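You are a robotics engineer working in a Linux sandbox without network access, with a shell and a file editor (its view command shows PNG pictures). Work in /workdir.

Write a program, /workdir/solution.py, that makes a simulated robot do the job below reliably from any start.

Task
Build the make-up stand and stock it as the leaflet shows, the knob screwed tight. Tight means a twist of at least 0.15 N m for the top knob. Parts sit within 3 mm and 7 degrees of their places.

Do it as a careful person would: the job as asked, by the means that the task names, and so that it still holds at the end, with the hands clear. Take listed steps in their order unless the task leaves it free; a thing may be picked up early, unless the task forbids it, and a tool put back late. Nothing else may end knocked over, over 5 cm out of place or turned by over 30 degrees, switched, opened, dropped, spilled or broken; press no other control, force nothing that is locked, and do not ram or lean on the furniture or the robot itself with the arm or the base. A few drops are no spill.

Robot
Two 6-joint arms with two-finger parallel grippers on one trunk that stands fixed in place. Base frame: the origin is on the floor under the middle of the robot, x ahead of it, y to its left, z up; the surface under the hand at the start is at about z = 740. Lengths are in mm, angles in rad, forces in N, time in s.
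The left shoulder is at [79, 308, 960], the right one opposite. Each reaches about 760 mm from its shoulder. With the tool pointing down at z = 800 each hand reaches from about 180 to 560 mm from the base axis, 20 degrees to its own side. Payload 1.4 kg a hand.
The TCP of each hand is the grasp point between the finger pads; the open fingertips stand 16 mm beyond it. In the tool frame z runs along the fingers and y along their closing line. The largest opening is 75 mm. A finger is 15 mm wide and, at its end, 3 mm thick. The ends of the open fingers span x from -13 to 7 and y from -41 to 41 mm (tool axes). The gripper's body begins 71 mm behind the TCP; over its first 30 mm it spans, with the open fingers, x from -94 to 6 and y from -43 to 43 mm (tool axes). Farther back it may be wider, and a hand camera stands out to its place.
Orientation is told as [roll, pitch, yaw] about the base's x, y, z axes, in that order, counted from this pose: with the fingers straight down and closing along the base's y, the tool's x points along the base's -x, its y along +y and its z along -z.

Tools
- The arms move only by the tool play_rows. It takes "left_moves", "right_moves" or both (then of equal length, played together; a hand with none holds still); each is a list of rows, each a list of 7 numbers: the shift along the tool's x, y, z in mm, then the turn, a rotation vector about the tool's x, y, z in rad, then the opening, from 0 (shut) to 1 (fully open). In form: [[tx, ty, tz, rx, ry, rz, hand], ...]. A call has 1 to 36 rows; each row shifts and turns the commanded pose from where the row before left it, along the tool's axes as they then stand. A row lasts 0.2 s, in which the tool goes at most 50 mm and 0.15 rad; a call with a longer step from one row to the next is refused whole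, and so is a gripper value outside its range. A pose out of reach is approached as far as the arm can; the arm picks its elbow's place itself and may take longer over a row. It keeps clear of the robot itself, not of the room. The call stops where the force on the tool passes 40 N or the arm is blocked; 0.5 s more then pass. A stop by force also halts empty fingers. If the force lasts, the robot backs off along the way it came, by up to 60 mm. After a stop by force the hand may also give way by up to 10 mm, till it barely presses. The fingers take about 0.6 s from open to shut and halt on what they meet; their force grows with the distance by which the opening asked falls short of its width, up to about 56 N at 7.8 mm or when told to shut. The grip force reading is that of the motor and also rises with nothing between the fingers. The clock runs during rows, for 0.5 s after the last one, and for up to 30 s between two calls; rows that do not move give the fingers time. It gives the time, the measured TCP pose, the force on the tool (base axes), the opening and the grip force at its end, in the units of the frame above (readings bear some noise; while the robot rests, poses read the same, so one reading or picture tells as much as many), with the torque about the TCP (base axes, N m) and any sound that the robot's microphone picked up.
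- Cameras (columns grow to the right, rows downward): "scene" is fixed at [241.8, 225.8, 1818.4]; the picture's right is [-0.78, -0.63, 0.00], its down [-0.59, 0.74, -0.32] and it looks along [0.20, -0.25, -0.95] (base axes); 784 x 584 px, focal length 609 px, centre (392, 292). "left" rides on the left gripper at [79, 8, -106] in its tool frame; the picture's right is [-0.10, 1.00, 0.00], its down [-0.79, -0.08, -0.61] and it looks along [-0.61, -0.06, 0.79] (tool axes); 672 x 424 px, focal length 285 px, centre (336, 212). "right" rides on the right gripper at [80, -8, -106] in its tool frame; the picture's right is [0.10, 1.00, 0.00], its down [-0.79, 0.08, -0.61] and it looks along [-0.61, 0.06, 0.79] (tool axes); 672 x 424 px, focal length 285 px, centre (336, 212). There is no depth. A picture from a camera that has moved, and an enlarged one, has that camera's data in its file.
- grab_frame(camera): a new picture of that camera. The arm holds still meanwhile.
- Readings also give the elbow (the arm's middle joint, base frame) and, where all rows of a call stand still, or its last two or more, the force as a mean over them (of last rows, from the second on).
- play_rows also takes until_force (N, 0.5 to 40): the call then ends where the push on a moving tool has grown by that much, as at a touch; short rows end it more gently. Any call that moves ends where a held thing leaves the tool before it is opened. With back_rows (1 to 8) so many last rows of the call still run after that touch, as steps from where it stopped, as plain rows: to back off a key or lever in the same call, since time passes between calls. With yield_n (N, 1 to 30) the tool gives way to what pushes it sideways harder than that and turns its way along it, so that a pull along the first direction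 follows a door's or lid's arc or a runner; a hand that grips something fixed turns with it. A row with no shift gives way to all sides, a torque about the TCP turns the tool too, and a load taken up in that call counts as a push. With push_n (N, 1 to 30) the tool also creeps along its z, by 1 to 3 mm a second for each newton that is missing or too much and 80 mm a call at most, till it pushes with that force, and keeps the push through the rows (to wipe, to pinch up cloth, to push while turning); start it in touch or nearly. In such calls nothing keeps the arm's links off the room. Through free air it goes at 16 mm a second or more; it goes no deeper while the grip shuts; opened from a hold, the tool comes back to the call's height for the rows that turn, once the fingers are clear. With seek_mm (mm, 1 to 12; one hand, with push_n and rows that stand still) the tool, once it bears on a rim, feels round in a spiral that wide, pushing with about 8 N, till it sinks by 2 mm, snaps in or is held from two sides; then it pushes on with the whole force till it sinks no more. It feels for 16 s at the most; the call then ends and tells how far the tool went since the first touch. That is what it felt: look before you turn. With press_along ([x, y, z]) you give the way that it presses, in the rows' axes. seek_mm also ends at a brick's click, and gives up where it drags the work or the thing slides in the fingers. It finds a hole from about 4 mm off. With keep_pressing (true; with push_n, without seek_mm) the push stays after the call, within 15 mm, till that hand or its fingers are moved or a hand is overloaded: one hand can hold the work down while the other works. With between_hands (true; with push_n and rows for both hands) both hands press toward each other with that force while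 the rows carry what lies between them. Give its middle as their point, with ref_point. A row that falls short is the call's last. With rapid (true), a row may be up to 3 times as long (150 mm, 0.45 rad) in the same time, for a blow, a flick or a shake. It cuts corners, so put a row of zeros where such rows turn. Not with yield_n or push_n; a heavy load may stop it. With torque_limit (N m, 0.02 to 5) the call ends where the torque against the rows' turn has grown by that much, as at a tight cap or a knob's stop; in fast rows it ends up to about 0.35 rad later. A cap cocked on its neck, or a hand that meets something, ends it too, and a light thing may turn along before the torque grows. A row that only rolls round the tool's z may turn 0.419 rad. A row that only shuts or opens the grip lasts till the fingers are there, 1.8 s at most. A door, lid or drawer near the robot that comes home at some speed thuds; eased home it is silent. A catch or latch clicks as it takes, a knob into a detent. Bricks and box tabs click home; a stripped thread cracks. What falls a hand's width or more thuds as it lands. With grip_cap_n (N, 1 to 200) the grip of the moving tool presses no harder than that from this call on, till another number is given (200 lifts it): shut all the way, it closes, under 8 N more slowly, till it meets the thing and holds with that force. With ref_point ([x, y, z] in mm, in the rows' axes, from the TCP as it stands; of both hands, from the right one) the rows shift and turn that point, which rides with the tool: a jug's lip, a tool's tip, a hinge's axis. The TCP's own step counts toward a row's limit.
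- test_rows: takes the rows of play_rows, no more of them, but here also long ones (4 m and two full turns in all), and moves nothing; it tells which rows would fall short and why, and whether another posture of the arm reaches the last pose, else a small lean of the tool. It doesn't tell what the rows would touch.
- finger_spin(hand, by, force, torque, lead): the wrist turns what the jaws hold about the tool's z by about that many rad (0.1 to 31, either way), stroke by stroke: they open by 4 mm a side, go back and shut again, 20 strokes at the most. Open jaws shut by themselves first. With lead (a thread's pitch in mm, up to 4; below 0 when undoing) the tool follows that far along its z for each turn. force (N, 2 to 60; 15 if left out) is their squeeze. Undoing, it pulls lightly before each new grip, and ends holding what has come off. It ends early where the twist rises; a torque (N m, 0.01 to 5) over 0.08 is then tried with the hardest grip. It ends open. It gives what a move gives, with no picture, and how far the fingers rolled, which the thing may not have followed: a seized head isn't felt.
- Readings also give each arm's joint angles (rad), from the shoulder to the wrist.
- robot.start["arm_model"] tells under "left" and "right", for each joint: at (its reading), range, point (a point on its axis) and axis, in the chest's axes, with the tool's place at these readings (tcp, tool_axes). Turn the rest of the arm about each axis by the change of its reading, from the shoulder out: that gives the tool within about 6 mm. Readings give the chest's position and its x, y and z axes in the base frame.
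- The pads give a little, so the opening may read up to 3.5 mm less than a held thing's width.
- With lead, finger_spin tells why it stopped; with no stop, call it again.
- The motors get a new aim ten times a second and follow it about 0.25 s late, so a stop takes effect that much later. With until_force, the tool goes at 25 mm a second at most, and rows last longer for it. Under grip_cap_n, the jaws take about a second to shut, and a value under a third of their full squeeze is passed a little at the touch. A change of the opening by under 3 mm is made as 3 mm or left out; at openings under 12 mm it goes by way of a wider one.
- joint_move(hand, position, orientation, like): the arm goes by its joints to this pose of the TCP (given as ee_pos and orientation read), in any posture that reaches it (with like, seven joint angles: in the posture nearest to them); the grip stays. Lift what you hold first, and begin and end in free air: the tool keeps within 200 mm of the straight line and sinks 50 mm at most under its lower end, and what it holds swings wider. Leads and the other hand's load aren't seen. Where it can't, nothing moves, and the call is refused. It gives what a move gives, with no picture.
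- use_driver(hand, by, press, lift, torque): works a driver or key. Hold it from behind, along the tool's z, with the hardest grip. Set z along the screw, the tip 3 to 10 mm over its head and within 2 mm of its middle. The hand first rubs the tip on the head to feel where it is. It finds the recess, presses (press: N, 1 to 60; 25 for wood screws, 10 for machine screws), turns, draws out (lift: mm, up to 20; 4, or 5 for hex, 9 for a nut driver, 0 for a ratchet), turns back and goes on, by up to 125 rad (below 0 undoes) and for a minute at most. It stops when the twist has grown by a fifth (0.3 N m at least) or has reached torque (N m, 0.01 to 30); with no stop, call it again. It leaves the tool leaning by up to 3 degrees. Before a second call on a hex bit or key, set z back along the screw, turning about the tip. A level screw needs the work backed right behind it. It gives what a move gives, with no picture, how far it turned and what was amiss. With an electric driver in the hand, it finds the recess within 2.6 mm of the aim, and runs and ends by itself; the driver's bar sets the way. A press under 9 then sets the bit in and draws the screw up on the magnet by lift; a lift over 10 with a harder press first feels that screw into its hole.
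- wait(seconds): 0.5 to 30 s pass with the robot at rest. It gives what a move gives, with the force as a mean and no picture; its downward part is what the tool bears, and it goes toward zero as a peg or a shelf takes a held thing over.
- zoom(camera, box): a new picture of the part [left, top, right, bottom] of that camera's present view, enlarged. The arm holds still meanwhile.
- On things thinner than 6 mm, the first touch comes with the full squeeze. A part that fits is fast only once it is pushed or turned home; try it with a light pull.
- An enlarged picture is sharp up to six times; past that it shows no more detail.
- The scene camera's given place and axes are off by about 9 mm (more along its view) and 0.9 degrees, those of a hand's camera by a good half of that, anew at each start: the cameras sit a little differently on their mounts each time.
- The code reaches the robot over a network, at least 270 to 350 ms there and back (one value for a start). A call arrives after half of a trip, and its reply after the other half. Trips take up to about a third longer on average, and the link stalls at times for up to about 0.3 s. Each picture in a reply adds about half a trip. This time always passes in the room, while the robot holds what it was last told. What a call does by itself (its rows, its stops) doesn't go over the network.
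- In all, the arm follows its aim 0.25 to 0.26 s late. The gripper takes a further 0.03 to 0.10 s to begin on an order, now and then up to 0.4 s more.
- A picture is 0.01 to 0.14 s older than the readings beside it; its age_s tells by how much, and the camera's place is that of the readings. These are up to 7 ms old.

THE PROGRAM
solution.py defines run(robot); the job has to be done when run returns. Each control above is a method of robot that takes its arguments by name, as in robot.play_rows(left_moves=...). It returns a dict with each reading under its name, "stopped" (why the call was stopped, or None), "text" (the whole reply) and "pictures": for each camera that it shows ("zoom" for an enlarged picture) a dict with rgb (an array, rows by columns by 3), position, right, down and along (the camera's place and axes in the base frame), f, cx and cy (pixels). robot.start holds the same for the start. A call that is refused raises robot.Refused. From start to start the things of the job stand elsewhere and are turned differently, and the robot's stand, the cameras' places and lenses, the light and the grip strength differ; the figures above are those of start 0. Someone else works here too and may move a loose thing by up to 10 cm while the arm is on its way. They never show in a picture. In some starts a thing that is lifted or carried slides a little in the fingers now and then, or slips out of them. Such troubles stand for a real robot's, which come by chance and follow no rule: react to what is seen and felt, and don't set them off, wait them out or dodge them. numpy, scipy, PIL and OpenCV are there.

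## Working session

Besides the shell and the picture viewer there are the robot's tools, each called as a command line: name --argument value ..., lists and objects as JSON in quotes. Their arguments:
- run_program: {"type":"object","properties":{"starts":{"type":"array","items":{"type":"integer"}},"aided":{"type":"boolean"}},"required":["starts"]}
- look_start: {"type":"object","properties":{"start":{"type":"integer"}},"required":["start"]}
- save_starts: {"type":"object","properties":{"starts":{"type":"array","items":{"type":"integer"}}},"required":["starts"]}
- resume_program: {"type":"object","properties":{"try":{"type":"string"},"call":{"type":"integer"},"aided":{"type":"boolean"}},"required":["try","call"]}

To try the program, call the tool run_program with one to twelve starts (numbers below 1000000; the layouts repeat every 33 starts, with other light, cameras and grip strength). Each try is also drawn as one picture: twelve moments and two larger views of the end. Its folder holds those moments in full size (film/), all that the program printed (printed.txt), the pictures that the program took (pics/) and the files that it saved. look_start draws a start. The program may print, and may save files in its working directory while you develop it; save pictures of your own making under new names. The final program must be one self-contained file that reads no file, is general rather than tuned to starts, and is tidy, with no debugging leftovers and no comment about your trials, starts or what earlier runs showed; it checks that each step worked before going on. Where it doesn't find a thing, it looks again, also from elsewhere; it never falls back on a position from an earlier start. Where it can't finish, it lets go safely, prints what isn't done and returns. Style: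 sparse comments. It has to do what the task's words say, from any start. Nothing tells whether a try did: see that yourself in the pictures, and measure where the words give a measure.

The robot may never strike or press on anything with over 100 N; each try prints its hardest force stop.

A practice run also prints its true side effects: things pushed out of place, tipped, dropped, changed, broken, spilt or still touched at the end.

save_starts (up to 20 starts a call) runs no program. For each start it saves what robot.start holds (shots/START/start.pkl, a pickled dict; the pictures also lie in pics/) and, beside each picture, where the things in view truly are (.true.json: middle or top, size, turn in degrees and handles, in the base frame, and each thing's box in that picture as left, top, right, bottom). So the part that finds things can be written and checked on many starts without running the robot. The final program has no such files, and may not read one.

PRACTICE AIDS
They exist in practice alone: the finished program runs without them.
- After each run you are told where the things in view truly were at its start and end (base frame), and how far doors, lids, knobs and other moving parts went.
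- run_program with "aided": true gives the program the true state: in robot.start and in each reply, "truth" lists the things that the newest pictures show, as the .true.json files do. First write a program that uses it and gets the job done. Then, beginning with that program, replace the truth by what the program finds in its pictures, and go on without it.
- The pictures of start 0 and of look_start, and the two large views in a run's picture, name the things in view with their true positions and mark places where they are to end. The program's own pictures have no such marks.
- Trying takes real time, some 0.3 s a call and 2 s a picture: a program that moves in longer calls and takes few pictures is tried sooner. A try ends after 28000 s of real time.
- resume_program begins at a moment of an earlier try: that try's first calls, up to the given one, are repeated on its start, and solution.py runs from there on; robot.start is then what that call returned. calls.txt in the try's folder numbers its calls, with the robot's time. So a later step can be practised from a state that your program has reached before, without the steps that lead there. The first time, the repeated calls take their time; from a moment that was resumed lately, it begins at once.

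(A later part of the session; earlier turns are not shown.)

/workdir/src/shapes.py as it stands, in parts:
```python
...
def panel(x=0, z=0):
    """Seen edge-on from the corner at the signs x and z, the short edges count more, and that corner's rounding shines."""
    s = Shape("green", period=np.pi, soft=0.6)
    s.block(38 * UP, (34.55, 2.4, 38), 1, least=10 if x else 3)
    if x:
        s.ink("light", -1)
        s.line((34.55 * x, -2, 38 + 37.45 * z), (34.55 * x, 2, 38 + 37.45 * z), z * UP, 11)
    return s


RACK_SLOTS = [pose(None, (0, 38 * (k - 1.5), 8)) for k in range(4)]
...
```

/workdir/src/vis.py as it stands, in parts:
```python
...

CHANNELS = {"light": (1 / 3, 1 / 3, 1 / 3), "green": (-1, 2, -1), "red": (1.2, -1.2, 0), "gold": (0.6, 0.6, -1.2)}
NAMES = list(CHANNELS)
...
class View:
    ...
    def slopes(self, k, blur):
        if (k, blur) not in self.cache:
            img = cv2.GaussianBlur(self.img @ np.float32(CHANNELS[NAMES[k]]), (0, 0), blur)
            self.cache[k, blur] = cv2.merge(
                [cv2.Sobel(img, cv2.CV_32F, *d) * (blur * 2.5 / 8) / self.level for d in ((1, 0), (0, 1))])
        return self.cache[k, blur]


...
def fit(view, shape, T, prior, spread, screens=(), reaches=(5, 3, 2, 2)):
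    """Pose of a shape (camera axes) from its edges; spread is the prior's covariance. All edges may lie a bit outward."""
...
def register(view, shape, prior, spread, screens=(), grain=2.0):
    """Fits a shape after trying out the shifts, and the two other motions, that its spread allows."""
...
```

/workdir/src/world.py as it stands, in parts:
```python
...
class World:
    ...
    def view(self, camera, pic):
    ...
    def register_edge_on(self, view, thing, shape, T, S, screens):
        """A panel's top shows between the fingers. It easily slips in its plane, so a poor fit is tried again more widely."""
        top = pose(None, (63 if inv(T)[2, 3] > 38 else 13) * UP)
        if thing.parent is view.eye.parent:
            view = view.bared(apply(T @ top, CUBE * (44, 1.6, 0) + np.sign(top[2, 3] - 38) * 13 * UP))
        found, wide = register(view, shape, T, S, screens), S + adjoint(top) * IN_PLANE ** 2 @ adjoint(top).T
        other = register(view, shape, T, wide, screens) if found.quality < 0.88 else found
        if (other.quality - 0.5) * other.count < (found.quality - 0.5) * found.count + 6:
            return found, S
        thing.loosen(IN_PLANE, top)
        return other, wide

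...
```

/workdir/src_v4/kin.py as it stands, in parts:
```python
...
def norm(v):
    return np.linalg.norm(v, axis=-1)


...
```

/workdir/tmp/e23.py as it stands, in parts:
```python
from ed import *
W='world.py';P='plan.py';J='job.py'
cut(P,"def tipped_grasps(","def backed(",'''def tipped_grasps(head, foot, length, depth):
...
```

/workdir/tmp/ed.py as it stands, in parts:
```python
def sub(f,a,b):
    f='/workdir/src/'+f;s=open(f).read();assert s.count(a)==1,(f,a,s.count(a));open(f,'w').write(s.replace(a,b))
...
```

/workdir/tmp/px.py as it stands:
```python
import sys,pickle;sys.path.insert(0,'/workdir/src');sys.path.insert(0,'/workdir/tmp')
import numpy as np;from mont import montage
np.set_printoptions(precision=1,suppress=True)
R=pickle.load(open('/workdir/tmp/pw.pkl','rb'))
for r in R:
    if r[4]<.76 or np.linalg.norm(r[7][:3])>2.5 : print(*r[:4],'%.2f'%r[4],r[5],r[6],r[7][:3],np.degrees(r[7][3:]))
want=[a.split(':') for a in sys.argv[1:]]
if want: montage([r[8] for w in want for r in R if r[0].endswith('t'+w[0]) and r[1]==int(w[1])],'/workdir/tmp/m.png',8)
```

View /workdir/tmp/m.png

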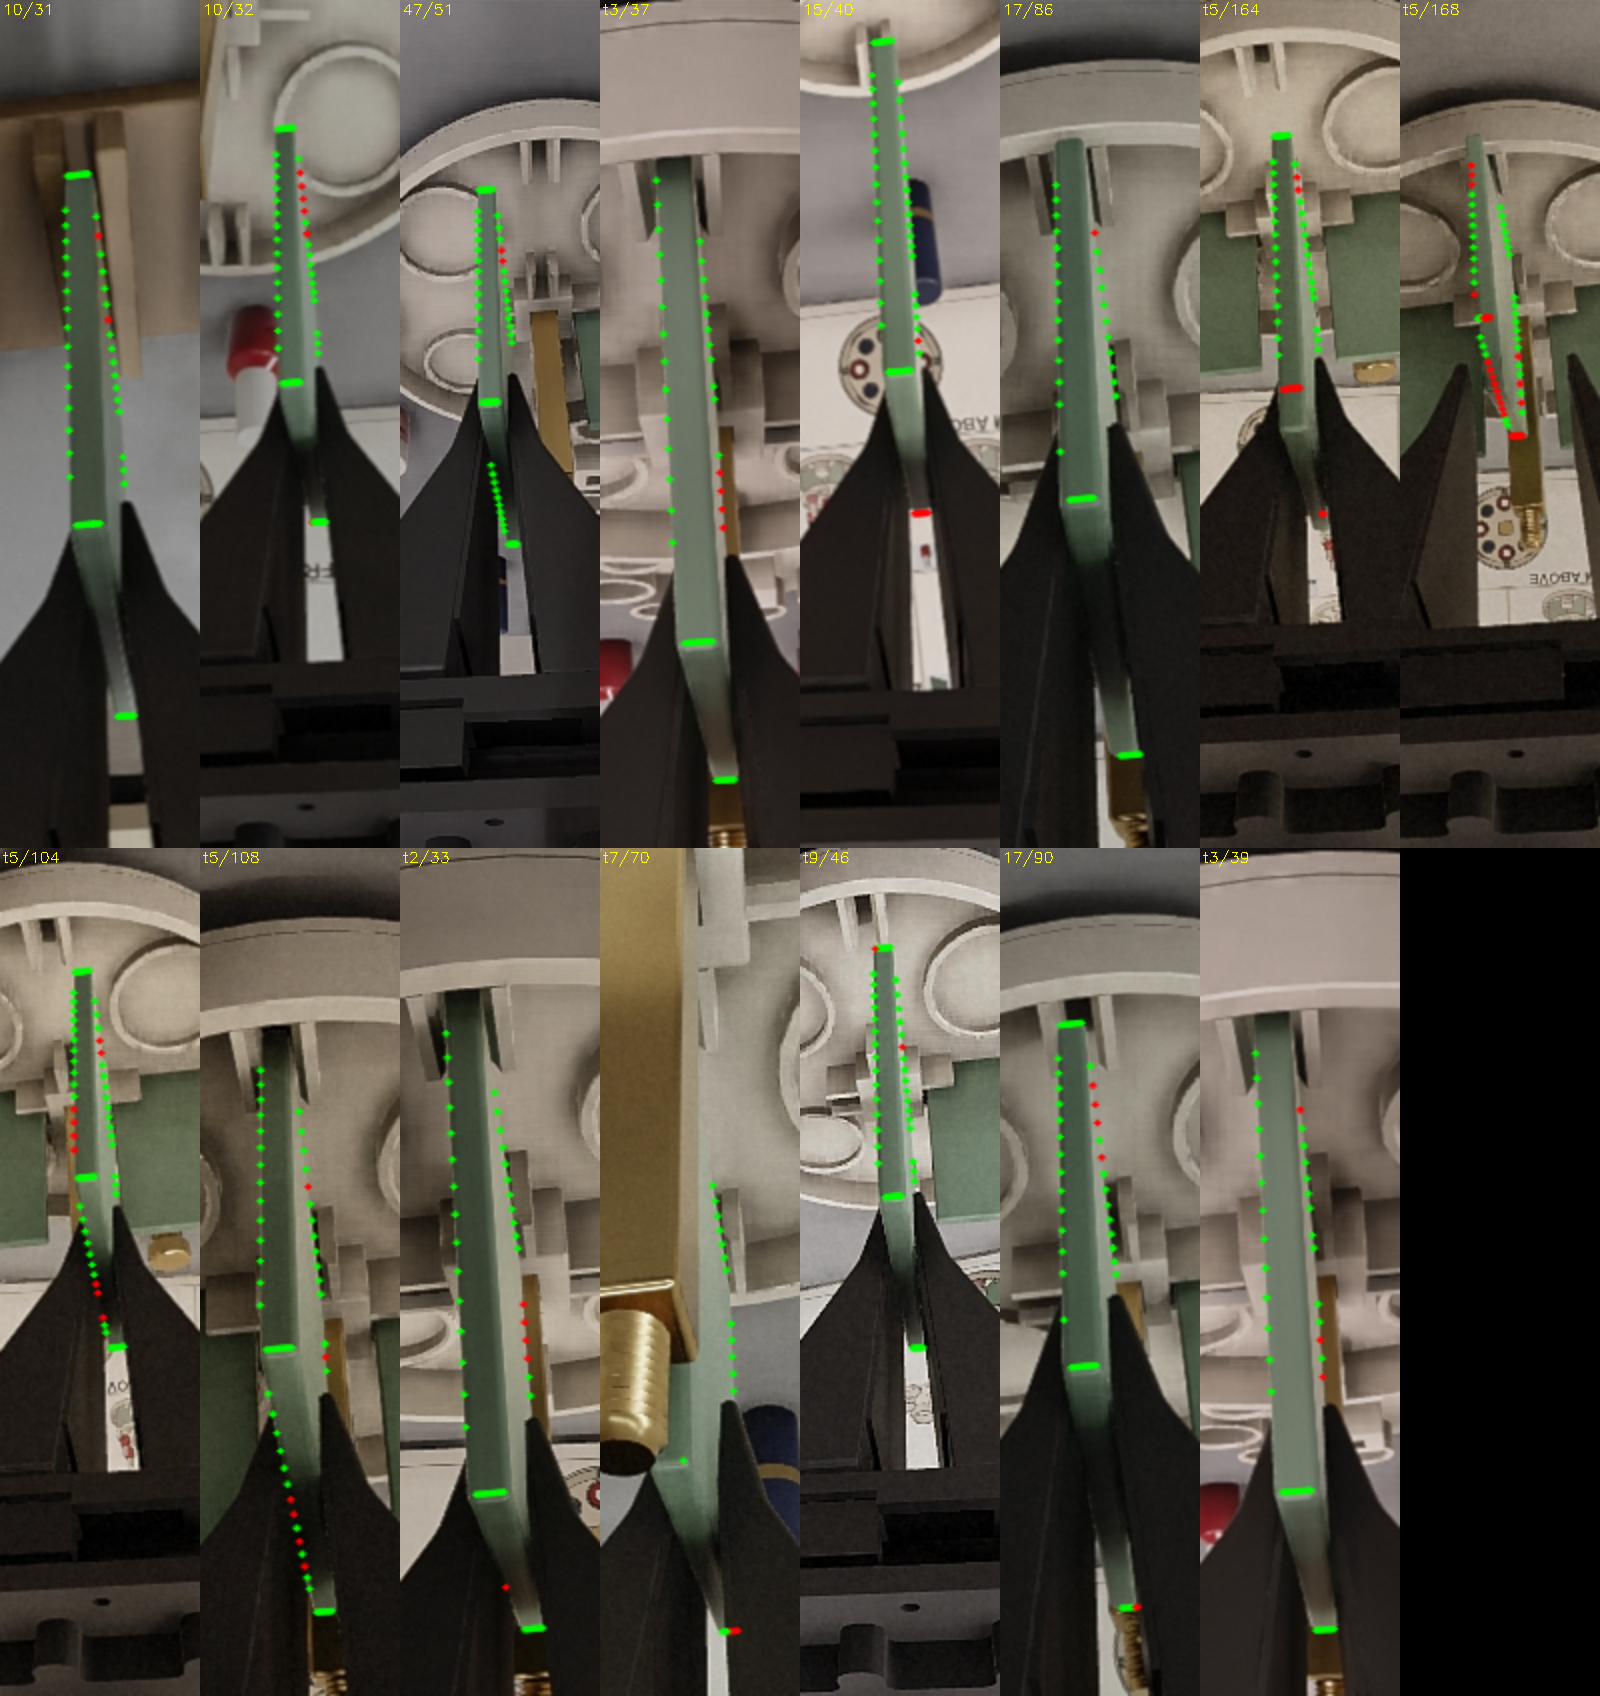

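```bash
cd /workdir; cat > tmp/e1.py <<'E'
from ed import *
sub('shapes.py','''z * UP, 11)
    return s''','''z * UP, 11)
        s.rough = copy(s)
        s.rough.corners = s.corners[np.abs(s.corners[:, 4]) > 0.5]
    return s''')
sub('world.py','''        other = register(view, shape, T, wide, screens) if found.quality < 0.88 else found
''','''        ends = fit(view, shape.rough, T, T, wide, screens, (10 * view.f / norm(T @ top[:, 3]), 12, 6))
        other = fit(view, shape, ends.T, T, wide, screens)
''')
E
PYTHONPATH=/workdir/tmp python tmp/e1.py; sed -i 's/ and not(r\[0\]==.033_start5. and 104<r\[1\]<163)/ and not(r[0]=="033_start5" and 110<r[1]<163)/' tmp/pw.py;  OMP_NUM_THREADS=1 python tmp/pw.py | cut -c1-90 | head -60;  python tmp/px.py | grep -E " 0\.[0-7]" | cut -c1-90
```

```text
685
Frame 365 [17. 81. 90. 95. 98.] wide 14 False 0
NoneType 4 [ 84.  84.  85.  93. 100.] wide 3 False 0
Thinglar 62 [ 0. 59. 85. 93. 97.] wide 0 False 0
Thingrac 105 [ 91.  95.  97.  99. 100.] wide 1 False 0
033_start3 32 Thingrac True 0.89 73 [ 0.7  0.  -0.6] [-0.  -0.5  0.1]
033_start5 105 Frame True 0.83 71 [ 3.5  0.2 -2.9] [ 0.2 -5.2  0. ]
033_start5 164 Frame True 0.98 48 [0.4 0.2 4.8] [0.3 2.  0.1]
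033_start5 166 Frame True 0.80 46 [-3.9  0.2  4. ] [ 0.3  5.  -0.1]
033_start5 167 Frame True 0.80 44 [-5.5  0.3  2.6] [ 0.5  6.8 -0.1]
033_start10 32 Frame True 0.98 63 [ 3.6  0.2 -0.4] [ 0.2 -0.2  0.2]
033_start17 92 Frame True 0.96 56 [-5.6  0.  -0.2] [ 0.1  4.  -0.2]
033_start17 93 Frame True 0.98 56 [-5.6  0.1 -0.4] [ 0.2  4.2 -0.2]
033_start17 95 Frame True 0.96 53 [-5.2  0.3 -0.5] [ 0.4  4.1 -0.5]
032_start15 32 Frame True 0.90 70 [ 1.8  0.2 -1.4] [ 0.2 -0.2  0. ]
032_start15 49 Frame True 0.90 58 [-1.2  0.2  4.1] [ 0.2 -1.4 -0.1]
032_start47 51 Frame True 0.97 68 [-2.5  0.2 -5.1] [0.2 2.5 0. ]
032_start47 52 Frame True 0.96 55 [-5.7  0.2  3.3] [-0.  -0.7 -0.2]
032_start47 56 Frame True 0.95 39 [-2.8 -0.  -3.7] [ 0.   1.7 -0.2]
033_start2 43 Frame True 0.71 65 False [-0.1  0.  -0.3] [ 0.  -0.2 -0. ]
033_start2 53 Thinglar True 0.72 36 False [ 0.  -0.1  0. ] [ 0.1 -0.   0. ]
033_start5 48 Thinglar None 0.00 0 False [0. 0. 0.] [0. 0. 0.]
033_start5 104 Frame True 0.97 73 False [ 3.2  0.1 -4.5] [ 0.1 -3.7 -0.2]
033_start5 105 Frame True 0.83 71 True [ 3.5  0.2 -2.9] [ 0.2 -5.2  0. ]
033_start5 106 Frame True 0.90 71 False [ 4.1 -0.2 -4.4] [-0.2 -4.1  0.1]
033_start5 107 Frame True 0.90 61 False [ 2.6 -0.2 -4. ] [-0.2 -3.6  0.1]
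033_start5 108 Frame True 0.95 62 False [ 2.  -0.1 -4. ] [-0.2 -3.4  0.1]
033_start5 109 Frame True 0.85 60 False [ 2.3 -0.2 -4.6] [-0.3 -3.1  0.2]
033_start5 110 Frame True 0.88 75 False [ 3.4 -0.3 -5. ] [-0.3 -3.3  0.1]
033_start5 112 Frame True 0.88 59 False [ 2.6 -0.1 -4.5] [-0.2 -3.6  0.1]
033_start5 113 Frame True 0.90 67 False [ 2.9 -0.1 -1. ] [-0.6 -5.5  0.2]
033_start5 114 Frame True 0.86 70 False [ 5.3 -0.6 -7. ] [-0.4 -3.4  0.4]
033_start5 115 Frame True 0.84 70 False [ 3.9 -0.4 -3.1] [-0.7 -5.1  0.4]
033_start5 116 Frame True 0.90 60 False [ 3.4 -0.3 -6.3] [-0.4 -3.2  0.2]
033_start5 117 Frame True 0.92 59 False [ 3.1 -0.2 -6.6] [-0.2 -2.8  0.2]
033_start5 118 Frame True 0.92 59 False [ 2.9 -0.4 -6.8] [-0.4 -2.8  0.2]
033_start5 119 Frame True 0.75 68 False [ 4.5 -0.4 -2.9] [-0.8 -6.3  0.2]
033_start5 120 Frame True 0.74 69 False [ 4.7 -0.4 -3.2] [-0.8 -6.4  0.4]
033_start5 121 Frame True 0.93 57 False [ 4.3 -0.5 -7.3] [-0.5 -3.9  0.1]
033_start5 122 Frame True 0.87 60 False [ 4.5 -0.4 -2.7] [-0.9 -6.7  0.3]
033_start5 123 Frame True 0.91 56 False [ 4.6 -0.4 -8.2] [-0.3 -3.9  0.2]
033_start5 124 Frame True 0.69 71 False [ 5.  -0.4 -2.9] [-1.  -7.3  0.5]
033_start5 125 Frame True 0.89 57 False [ 5.2 -0.6 -8.4] [-0.6 -4.4  0.3]
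033_start5 126 Frame True 0.86 59 False [ 5.  -0.3 -3.5] [-0.9 -7.   0.5]
033_start5 128 Frame True 0.97 60 False [ 2.  -0.3 -7.1] [-0.6 -4.   0.1]
033_start5 129 Frame True 0.80 64 False [ 5.4 -0.5 -2.4] [-1.1 -8.2  0.5]
033_start5 130 Frame True 0.92 52 False [ 7.  -0.8 -9.4] [-0.7 -5.4  0.3]
033_start5 131 Frame True 0.98 59 False [ 2.7 -0.4 -7.9] [-0.6 -4.2  0.1]
033_start5 132 Frame True 0.89 62 False [ 3.5 -0.5 -7.7] [-0.6 -4.9  0.1]
033_start5 133 Frame True 0.74 57 False [ 5.8 -0.6 -8.1] [-0.3 -1.6  0.5]
033_start5 134 Frame True 0.84 56 False [ 8.2 -0.8 -8.9] [-0.8 -6.7  0.5]
033_start5 135 Frame True 0.90 60 False [ 5.6 -0.5 -8.4] [-0.6 -5.2  0.3]
033_start5 136 Frame True 0.89 74 False [ 4.5 -0.5 -7.9] [-0.6 -5.2  0.1]
033_start5 137 Frame True 0.71 70 False [ 3.5 -0.3 -5.3] [-0.1 -0.4  0.3]
033_start5 138 Frame True 0.73 62 False [-0.6  0.   0.9] [-0.   0.1 -0. ]
033_start5 139 Frame True 0.90 48 False [ 7.9 -0.7 -6.8] [-0.8 -6.8  0.4]
033_start5 140 Frame True 0.90 60 False [ 7.3 -0.5 -6.7] [-0.6 -6.4  0.3]
033_start5 141 Frame True 0.96 48 False [ 6.9 -0.5 -6.6] [-0.5 -5.9  0.3]
033_start5 142 Frame True 0.94 64 False [ 7.8 -0.7 -6.9] [-0.7 -6.4  0.4]
033_start5 143 Frame True 0.94 68 False [ 7.2 -0.6 -6.7] [-0.6 -5.9  0.3]
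033_start5 144 Frame True 0.92 62 False [ 6.  -0.6 -6. ] [-0.6 -5.5  0.3]
033_start5 145 Frame True 0.88 60 False [ 6.1 -0.6 -6.1] [-0.6 -5.3  0.3]
033_start5 146 Frame True 0.85 62 False [ 5.6 -0.5 -6.1] [-0.5 -4.9  0.2]
033_start5 147 Frame True 0.88 48 False [ 5.6 -0.6 -6. ] [-0.6 -4.7  0.3]
033_start5 148 Frame True 0.87 76 True [ 5.2 -0.5 -5.6] [-0.4 -4.7  0.1]
033_start5 149 Frame True 0.95 58 False [ 5.  -0.5 -5.4] [-0.5 -4.5  0.3]
033_start5 150 Frame True 0.93 70 False [ 5.2 -0.5 -5.6] [-0.5 -4.5  0.3]
033_start5 151 Frame True 0.91 67 False [ 5.2 -0.4 -5.3] [-0.5 -4.5  0.3]
033_start5 152 Frame True 0.94 48 False [ 4.7 -0.5 -5.3] [-0.5 -4.   0.1]
033_start5 153 Frame True 0.87 47 False [ 5.1 -0.5 -5.3] [-0.5 -4.5  0.3]
033_start5 155 NoneType True 1.00 69 True [ 4.4 -0.1  2.7] [-0.  -3.1  0.1]
033_start5 161 NoneType True 1.00 67 True [ 2.5 -0.2  5.1] [-0.  -1.3  0.1]
033_start5 162 NoneType True 0.84 67 True [1.2 0.1 4.2] [0.  1.  0.1]
033_start5 163 Frame True 0.85 52 False [ 4.7 -0.3  2.1] [-0.2 -2.1  0.6]
033_start5 164 Frame True 0.98 48 True [0.4 0.2 4.8] [0.3 2.  0.1]
033_start5 165 Frame True 0.80 55 False [ 3.5 -0.1  1.8] [ 0.  -1.6  0.1]
033_start5 166 Frame True 0.80 46 True [-3.9  0.2  4. ] [ 0.3  5.  -0.1]
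033_start5 167 Frame True 0.80 44 True [-5.5  0.3  2.6] [ 0.5  6.8 -0.1]
033_start5 168 Thinglar True 0.58 69 False [-0.7 -1.2  0.3] [-0.   0.7  0.1]
033_start7 77 Frame None 0.67 18 False [0. 0. 0.] [0. 0. 0.]
033_start7 117 Frame True 0.71 28 False [ 0.1 -0.   0.3] [-0.   0.1 -0. ]
033_start7 123 Frame None 0.62 16 False [0. 0. 0.] [0. 0. 0.]
033_start7 124 Thinglar None 0.00 0 False [0. 0. 0.] [0. 0. 0.]
033_start9 64 Thinglar None 0.00 0 False [0. 0. 0.] [0. 0. 0.]
033_start10 31 Frame True 0.98 62 False [2.9 0.1 0.3] [ 0.  -0.4  0.4]
033_start10 32 Frame True 0.98 63 True [ 3.6  0.2 -0.4] [ 0.2 -0.2  0.2]
033_start10 80 Frame True 0.62 63 False [ 0.2 -0.1 -0.1] [-0.1 -0.1 -0. ]
033_start11 49 Frame None 0.00 0 False [0. 0. 0.] [0. 0. 0.]
033_start11 50 Frame None 0.00 0 False [0. 0. 0.] [0. 0. 0.]
033_start11 51 Frame None 0.00 0 False [0. 0. 0.] [0. 0. 0.]
033_start11 53 Thinglar None 0.00 0 False [0. 0. 0.] [0. 0. 0.]
033_start11 71 Frame True 0.65 60 False [ 0.   0.2 -0.1] [ 0.1 -0.1 -0.1]
033_start17 79 Frame True 0.97 40 False [-1.7  0.1 -2.1] [0.3 2.7 0. ]
033_start17 80 Frame True 0.95 58 False [-3.6  0.1 -1.2] [ 0.2  3.2 -0.4]
033_start17 81 Frame True 0.95 58 False [-4.1  0.1 -0.8] [ 0.3  3.2 -0.5]
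033_start17 82 Frame True 0.96 46 False [-2.4 -0.  -2.1] [ 0.2  3.  -0.3]
033_start17 83 Frame True 0.93 45 False [-2.2  0.1 -1.9] [ 0.3  2.8 -0.2]
033_start17 84 Frame True 0.98 44 False [-2.2 -0.  -1.9] [ 0.2  2.8 -0.3]
033_start17 85 Frame True 0.95 58 False [-4.4  0.1 -0.7] [ 0.3  3.2 -0.5]
033_start17 86 Frame True 0.98 44 False [-1.2  0.  -2.2] [ 0.3  2.5 -0.2]
033_start17 87 Frame True 0.98 43 False [-1.8  0.1 -2.2] [ 0.3  2.9 -0.2]
033_start17 88 Frame True 0.95 44 False [-2.   0.1 -2. ] [ 0.3  2.9 -0.2]
033_start17 89 Frame True 0.93 58 False [-4.5  0.1 -0.7] [ 0.3  3.5 -0.5]
033_start17 90 Frame True 0.95 57 False [-4.6  0.2 -0.7] [ 0.4  3.6 -0.6]
033_start17 91 Frame True 0.95 56 False [-4.9  0.1 -0.6] [ 0.4  3.8 -0.6]
033_start17 92 Frame True 0.96 56 True [-5.6  0.  -0.2] [ 0.1  4.  -0.2]
033_start17 93 Frame True 0.98 56 True [-5.6  0.1 -0.4] [ 0.2  4.2 -0.2]
033_start17 94 Frame True 0.95 42 False [-1.9  0.  -2.5] [ 0.4  3.5 -0.2]
033_start17 95 Frame True 0.96 53 True [-5.2  0.3 -0.5] [ 0.4  4.1 -0.5]
033_start17 96 Frame True 0.95 41 False [-2.2  0.1 -2.4] [ 0.5  3.6 -0.4]
033_start17 97 Frame True 0.93 41 False [-2.4  0.1 -2.5] [ 0.5  3.7 -0.3]
033_start17 98 Frame True 0.95 40 False [-2.5  0.1 -2.6] [ 0.5  3.9 -0.3]
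033_start17 99 Frame True 0.95 58 False [-6.1  0.2 -0.3] [ 0.5  4.6 -0.8]
033_start17 100 Frame True 0.93 44 False [-2.1  0.  -2.8] [ 0.5  3.9 -0.4]
033_start17 101 Frame True 0.95 43 False [-2.8  0.  -2.9] [ 0.5  4.5 -0.4]
033_start17 102 Frame True 0.93 43 False [-2.6  0.1 -2.7] [ 0.5  4.2 -0.4]
033_start17 103 Frame True 0.93 41 False [-2.4 -0.  -3. ] [ 0.5  4.2 -0.3]
033_start17 104 Frame True 0.95 41 False [-2.5  0.1 -2.9] [ 0.6  4.2 -0.4]
033_start17 105 Frame True 0.93 42 False [-2.3  0.1 -2.7] [ 0.5  4.  -0.4]
033_start17 106 Frame True 0.95 41 False [-2.4 -0.  -2.7] [ 0.5  4.  -0.4]
033_start17 107 Frame True 0.90 58 False [-5.9 -0.  -0.4] [ 0.2  4.6 -0.7]
033_start17 108 Frame True 0.96 56 False [-6.3  0.3 -0.9] [ 0.6  5.2 -0.7]
033_start17 109 Frame True 0.98 55 False [-2.3  0.1  2.3] [ 0.3  2.7 -0.3]
033_start17 110 Frame True 0.96 55 False [-2.4  0.1  2.5] [ 0.3  2.7 -0.3]
033_start17 111 Frame True 1.00 41 False [-2.4  0.2  2.7] [ 0.3  2.7 -0.2]
032_start15 40 Frame True 0.88 64 False [2.5 0.2 1.3] [ 0.2 -0.8  0. ]
032_start15 49 Frame True 0.90 58 True [-1.2  0.2  4.1] [ 0.2 -1.4 -0.1]
032_start18 38 Frame None 0.00 0 False [0. 0. 0.] [0. 0. 0.]
032_start18 44 Frame None 0.00 0 False [0. 0. 0.] [0. 0. 0.]
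032_start18 95 Frame None 0.00 0 False [0. 0. 0.] [0. 0. 0.]
032_start18 106 Thinglar None 0.00 0 False [0. 0. 0.] [0. 0. 0.]
032_start47 36 Frame None 0.00 0 False [0. 0. 0.] [0. 0. 0.]
032_start47 43 Frame None 0.00 0 False [0. 0. 0.] [0. 0. 0.]
032_start47 46 Thinglar None 0.00 0 False [0. 0. 0.] [0. 0. 0.]
032_start47 51 Frame True 0.97 68 True [-2.5  0.2 -5.1] [0.2 2.5 0. ]
032_start47 52 Frame True 0.96 55 True [-5.7  0.2  3.3] [-0.  -0.7 -0.2]
032_start47 55 Frame True 0.75 44 False [ 0.8 -0.  -0.9] [-0.2 -1.7  0.1]
032_start47 58 Thinglar True 0.96 68 False [-1.6 -0.1 -1.9] [-0.1  0.6 -0.3]
032_start47 59 Thinglar True 0.96 67 False [-1.8 -0.  -2.3] [ 0.   0.5 -0.1]
```

```bash
cd /workdir; python tmp/px.py 47:51 47:52 15:49 15:32 5:166 5:167 5:119 2:43 >/dev/null
```

```text
(no output)
```

View /workdir/tmp/m.png

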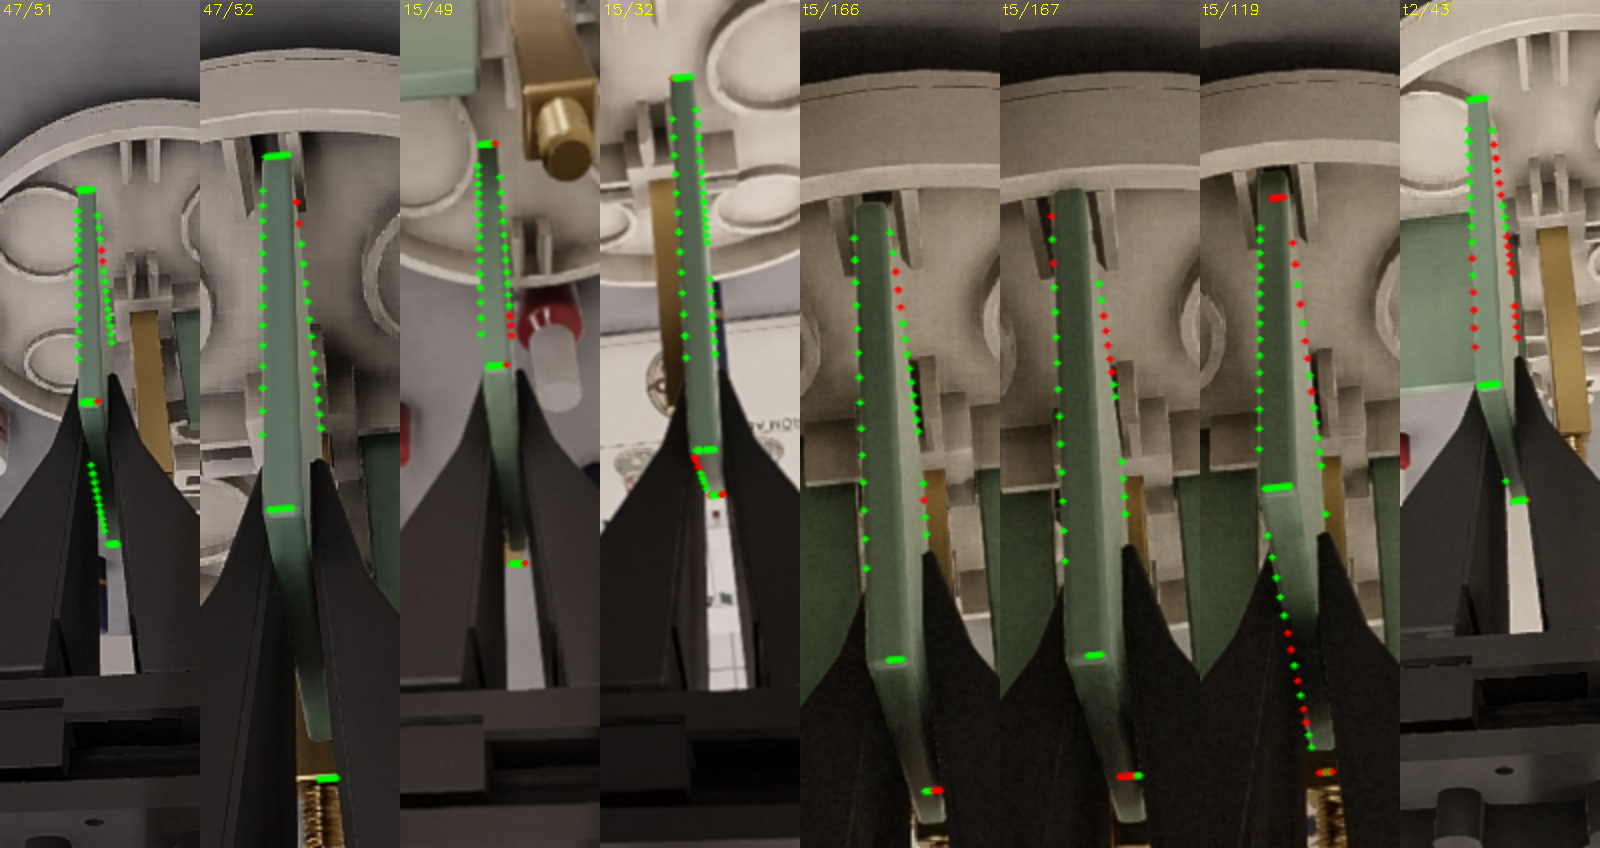

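```bash
cd /workdir; cat > tmp/e1.py <<'E'
from ed import *
sub('vis.py','"green": (-1, 2, -1)','"green": (-1.8, 1.8, 0)')
sub('vis.py','''            img = cv2.GaussianBlur(self.img @ np.float32(CHANNELS[NAMES[k]]), (0, 0), blur)
''','''            img = self.img @ np.float32(CHANNELS[NAMES[k]])
            img = cv2.GaussianBlur(np.maximum(img, 0) if NAMES[k] == "green" else img, (0, 0), blur)
''')
E
PYTHONPATH=/workdir/tmp python tmp/e1.py; OMP_NUM_THREADS=1 python tmp/pw.py | cut -c1-90 | head -30;  python tmp/px.py 47:51 47:52 15:49 15:32 5:166 5:167 5:119 2:43 >/dev/null
```

```text
685
Thinglar 62 [  0.  64.  89.  96. 100.] wide 0 False 0
NoneType 4 [79. 80. 82. 90. 97.] wide 3 False 0
Thingrac 105 [79. 89. 93. 97. 99.] wide 2 False 0
Frame 365 [ 4. 67. 78. 87. 92.] wide 16 False 0
033_start3 32 Thingrac True 0.85 73 [ 1.   0.  -0.6] [-0.  -0.6  0. ]
033_start5 104 Frame True 0.91 76 [ 4.3  0.1 -6.2] [ 0.1 -3.7 -0.3]
033_start5 164 Frame True 0.98 48 [0.9 0.1 4.8] [0.2 1.9 0. ]
033_start5 166 Frame True 0.80 44 [-1.6  0.1  4.4] [ 0.2  3.7 -0.1]
033_start5 167 Frame True 0.81 42 [-1.7  0.2  4.3] [ 0.3  3.7 -0.3]
033_start10 31 Frame True 0.82 62 [ 4.   0.3 -0.5] [ 0.4 -0.2  0.2]
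033_start10 32 Frame True 0.90 63 [ 4.   0.1 -0.7] [ 0.1 -0.2  0. ]
033_start17 91 Frame True 0.88 58 [-5.3  0.  -0.5] [ 0.1  4.  -0.3]
033_start17 92 Frame True 0.84 56 [-5.3  0.1 -0.6] [ 0.1  4.1 -0.2]
032_start15 30 Thingrac True 1.00 89 [0.9 0.1 0.7] [0.1 0.  0.1]
032_start15 40 Frame True 0.86 65 [3.  0.2 1.5] [ 0.2 -1.  -0.1]
032_start18 35 Frame True 0.89 63 [ 2.4  0.4 -0.2] [0.4 0.7 0. ]
032_start18 52 Frame True 0.78 63 [ 1.3  0.1 -1.9] [0.1 0.7 0.1]
032_start47 51 Frame True 0.88 66 [-2.5  0.  -5.1] [ 0.1  2.6 -0.1]
032_start47 52 Frame True 0.86 65 [-2.   0.  -5.6] [ 0.2  2.7 -0.3]
032_start47 55 Frame True 0.87 45 [-3.3 -0.1 -4.2] [ 0.   2.3 -0.4]
032_start47 56 Frame True 0.93 44 [-2.8 -0.1 -4. ] [ 0.   1.9 -0.3]
```

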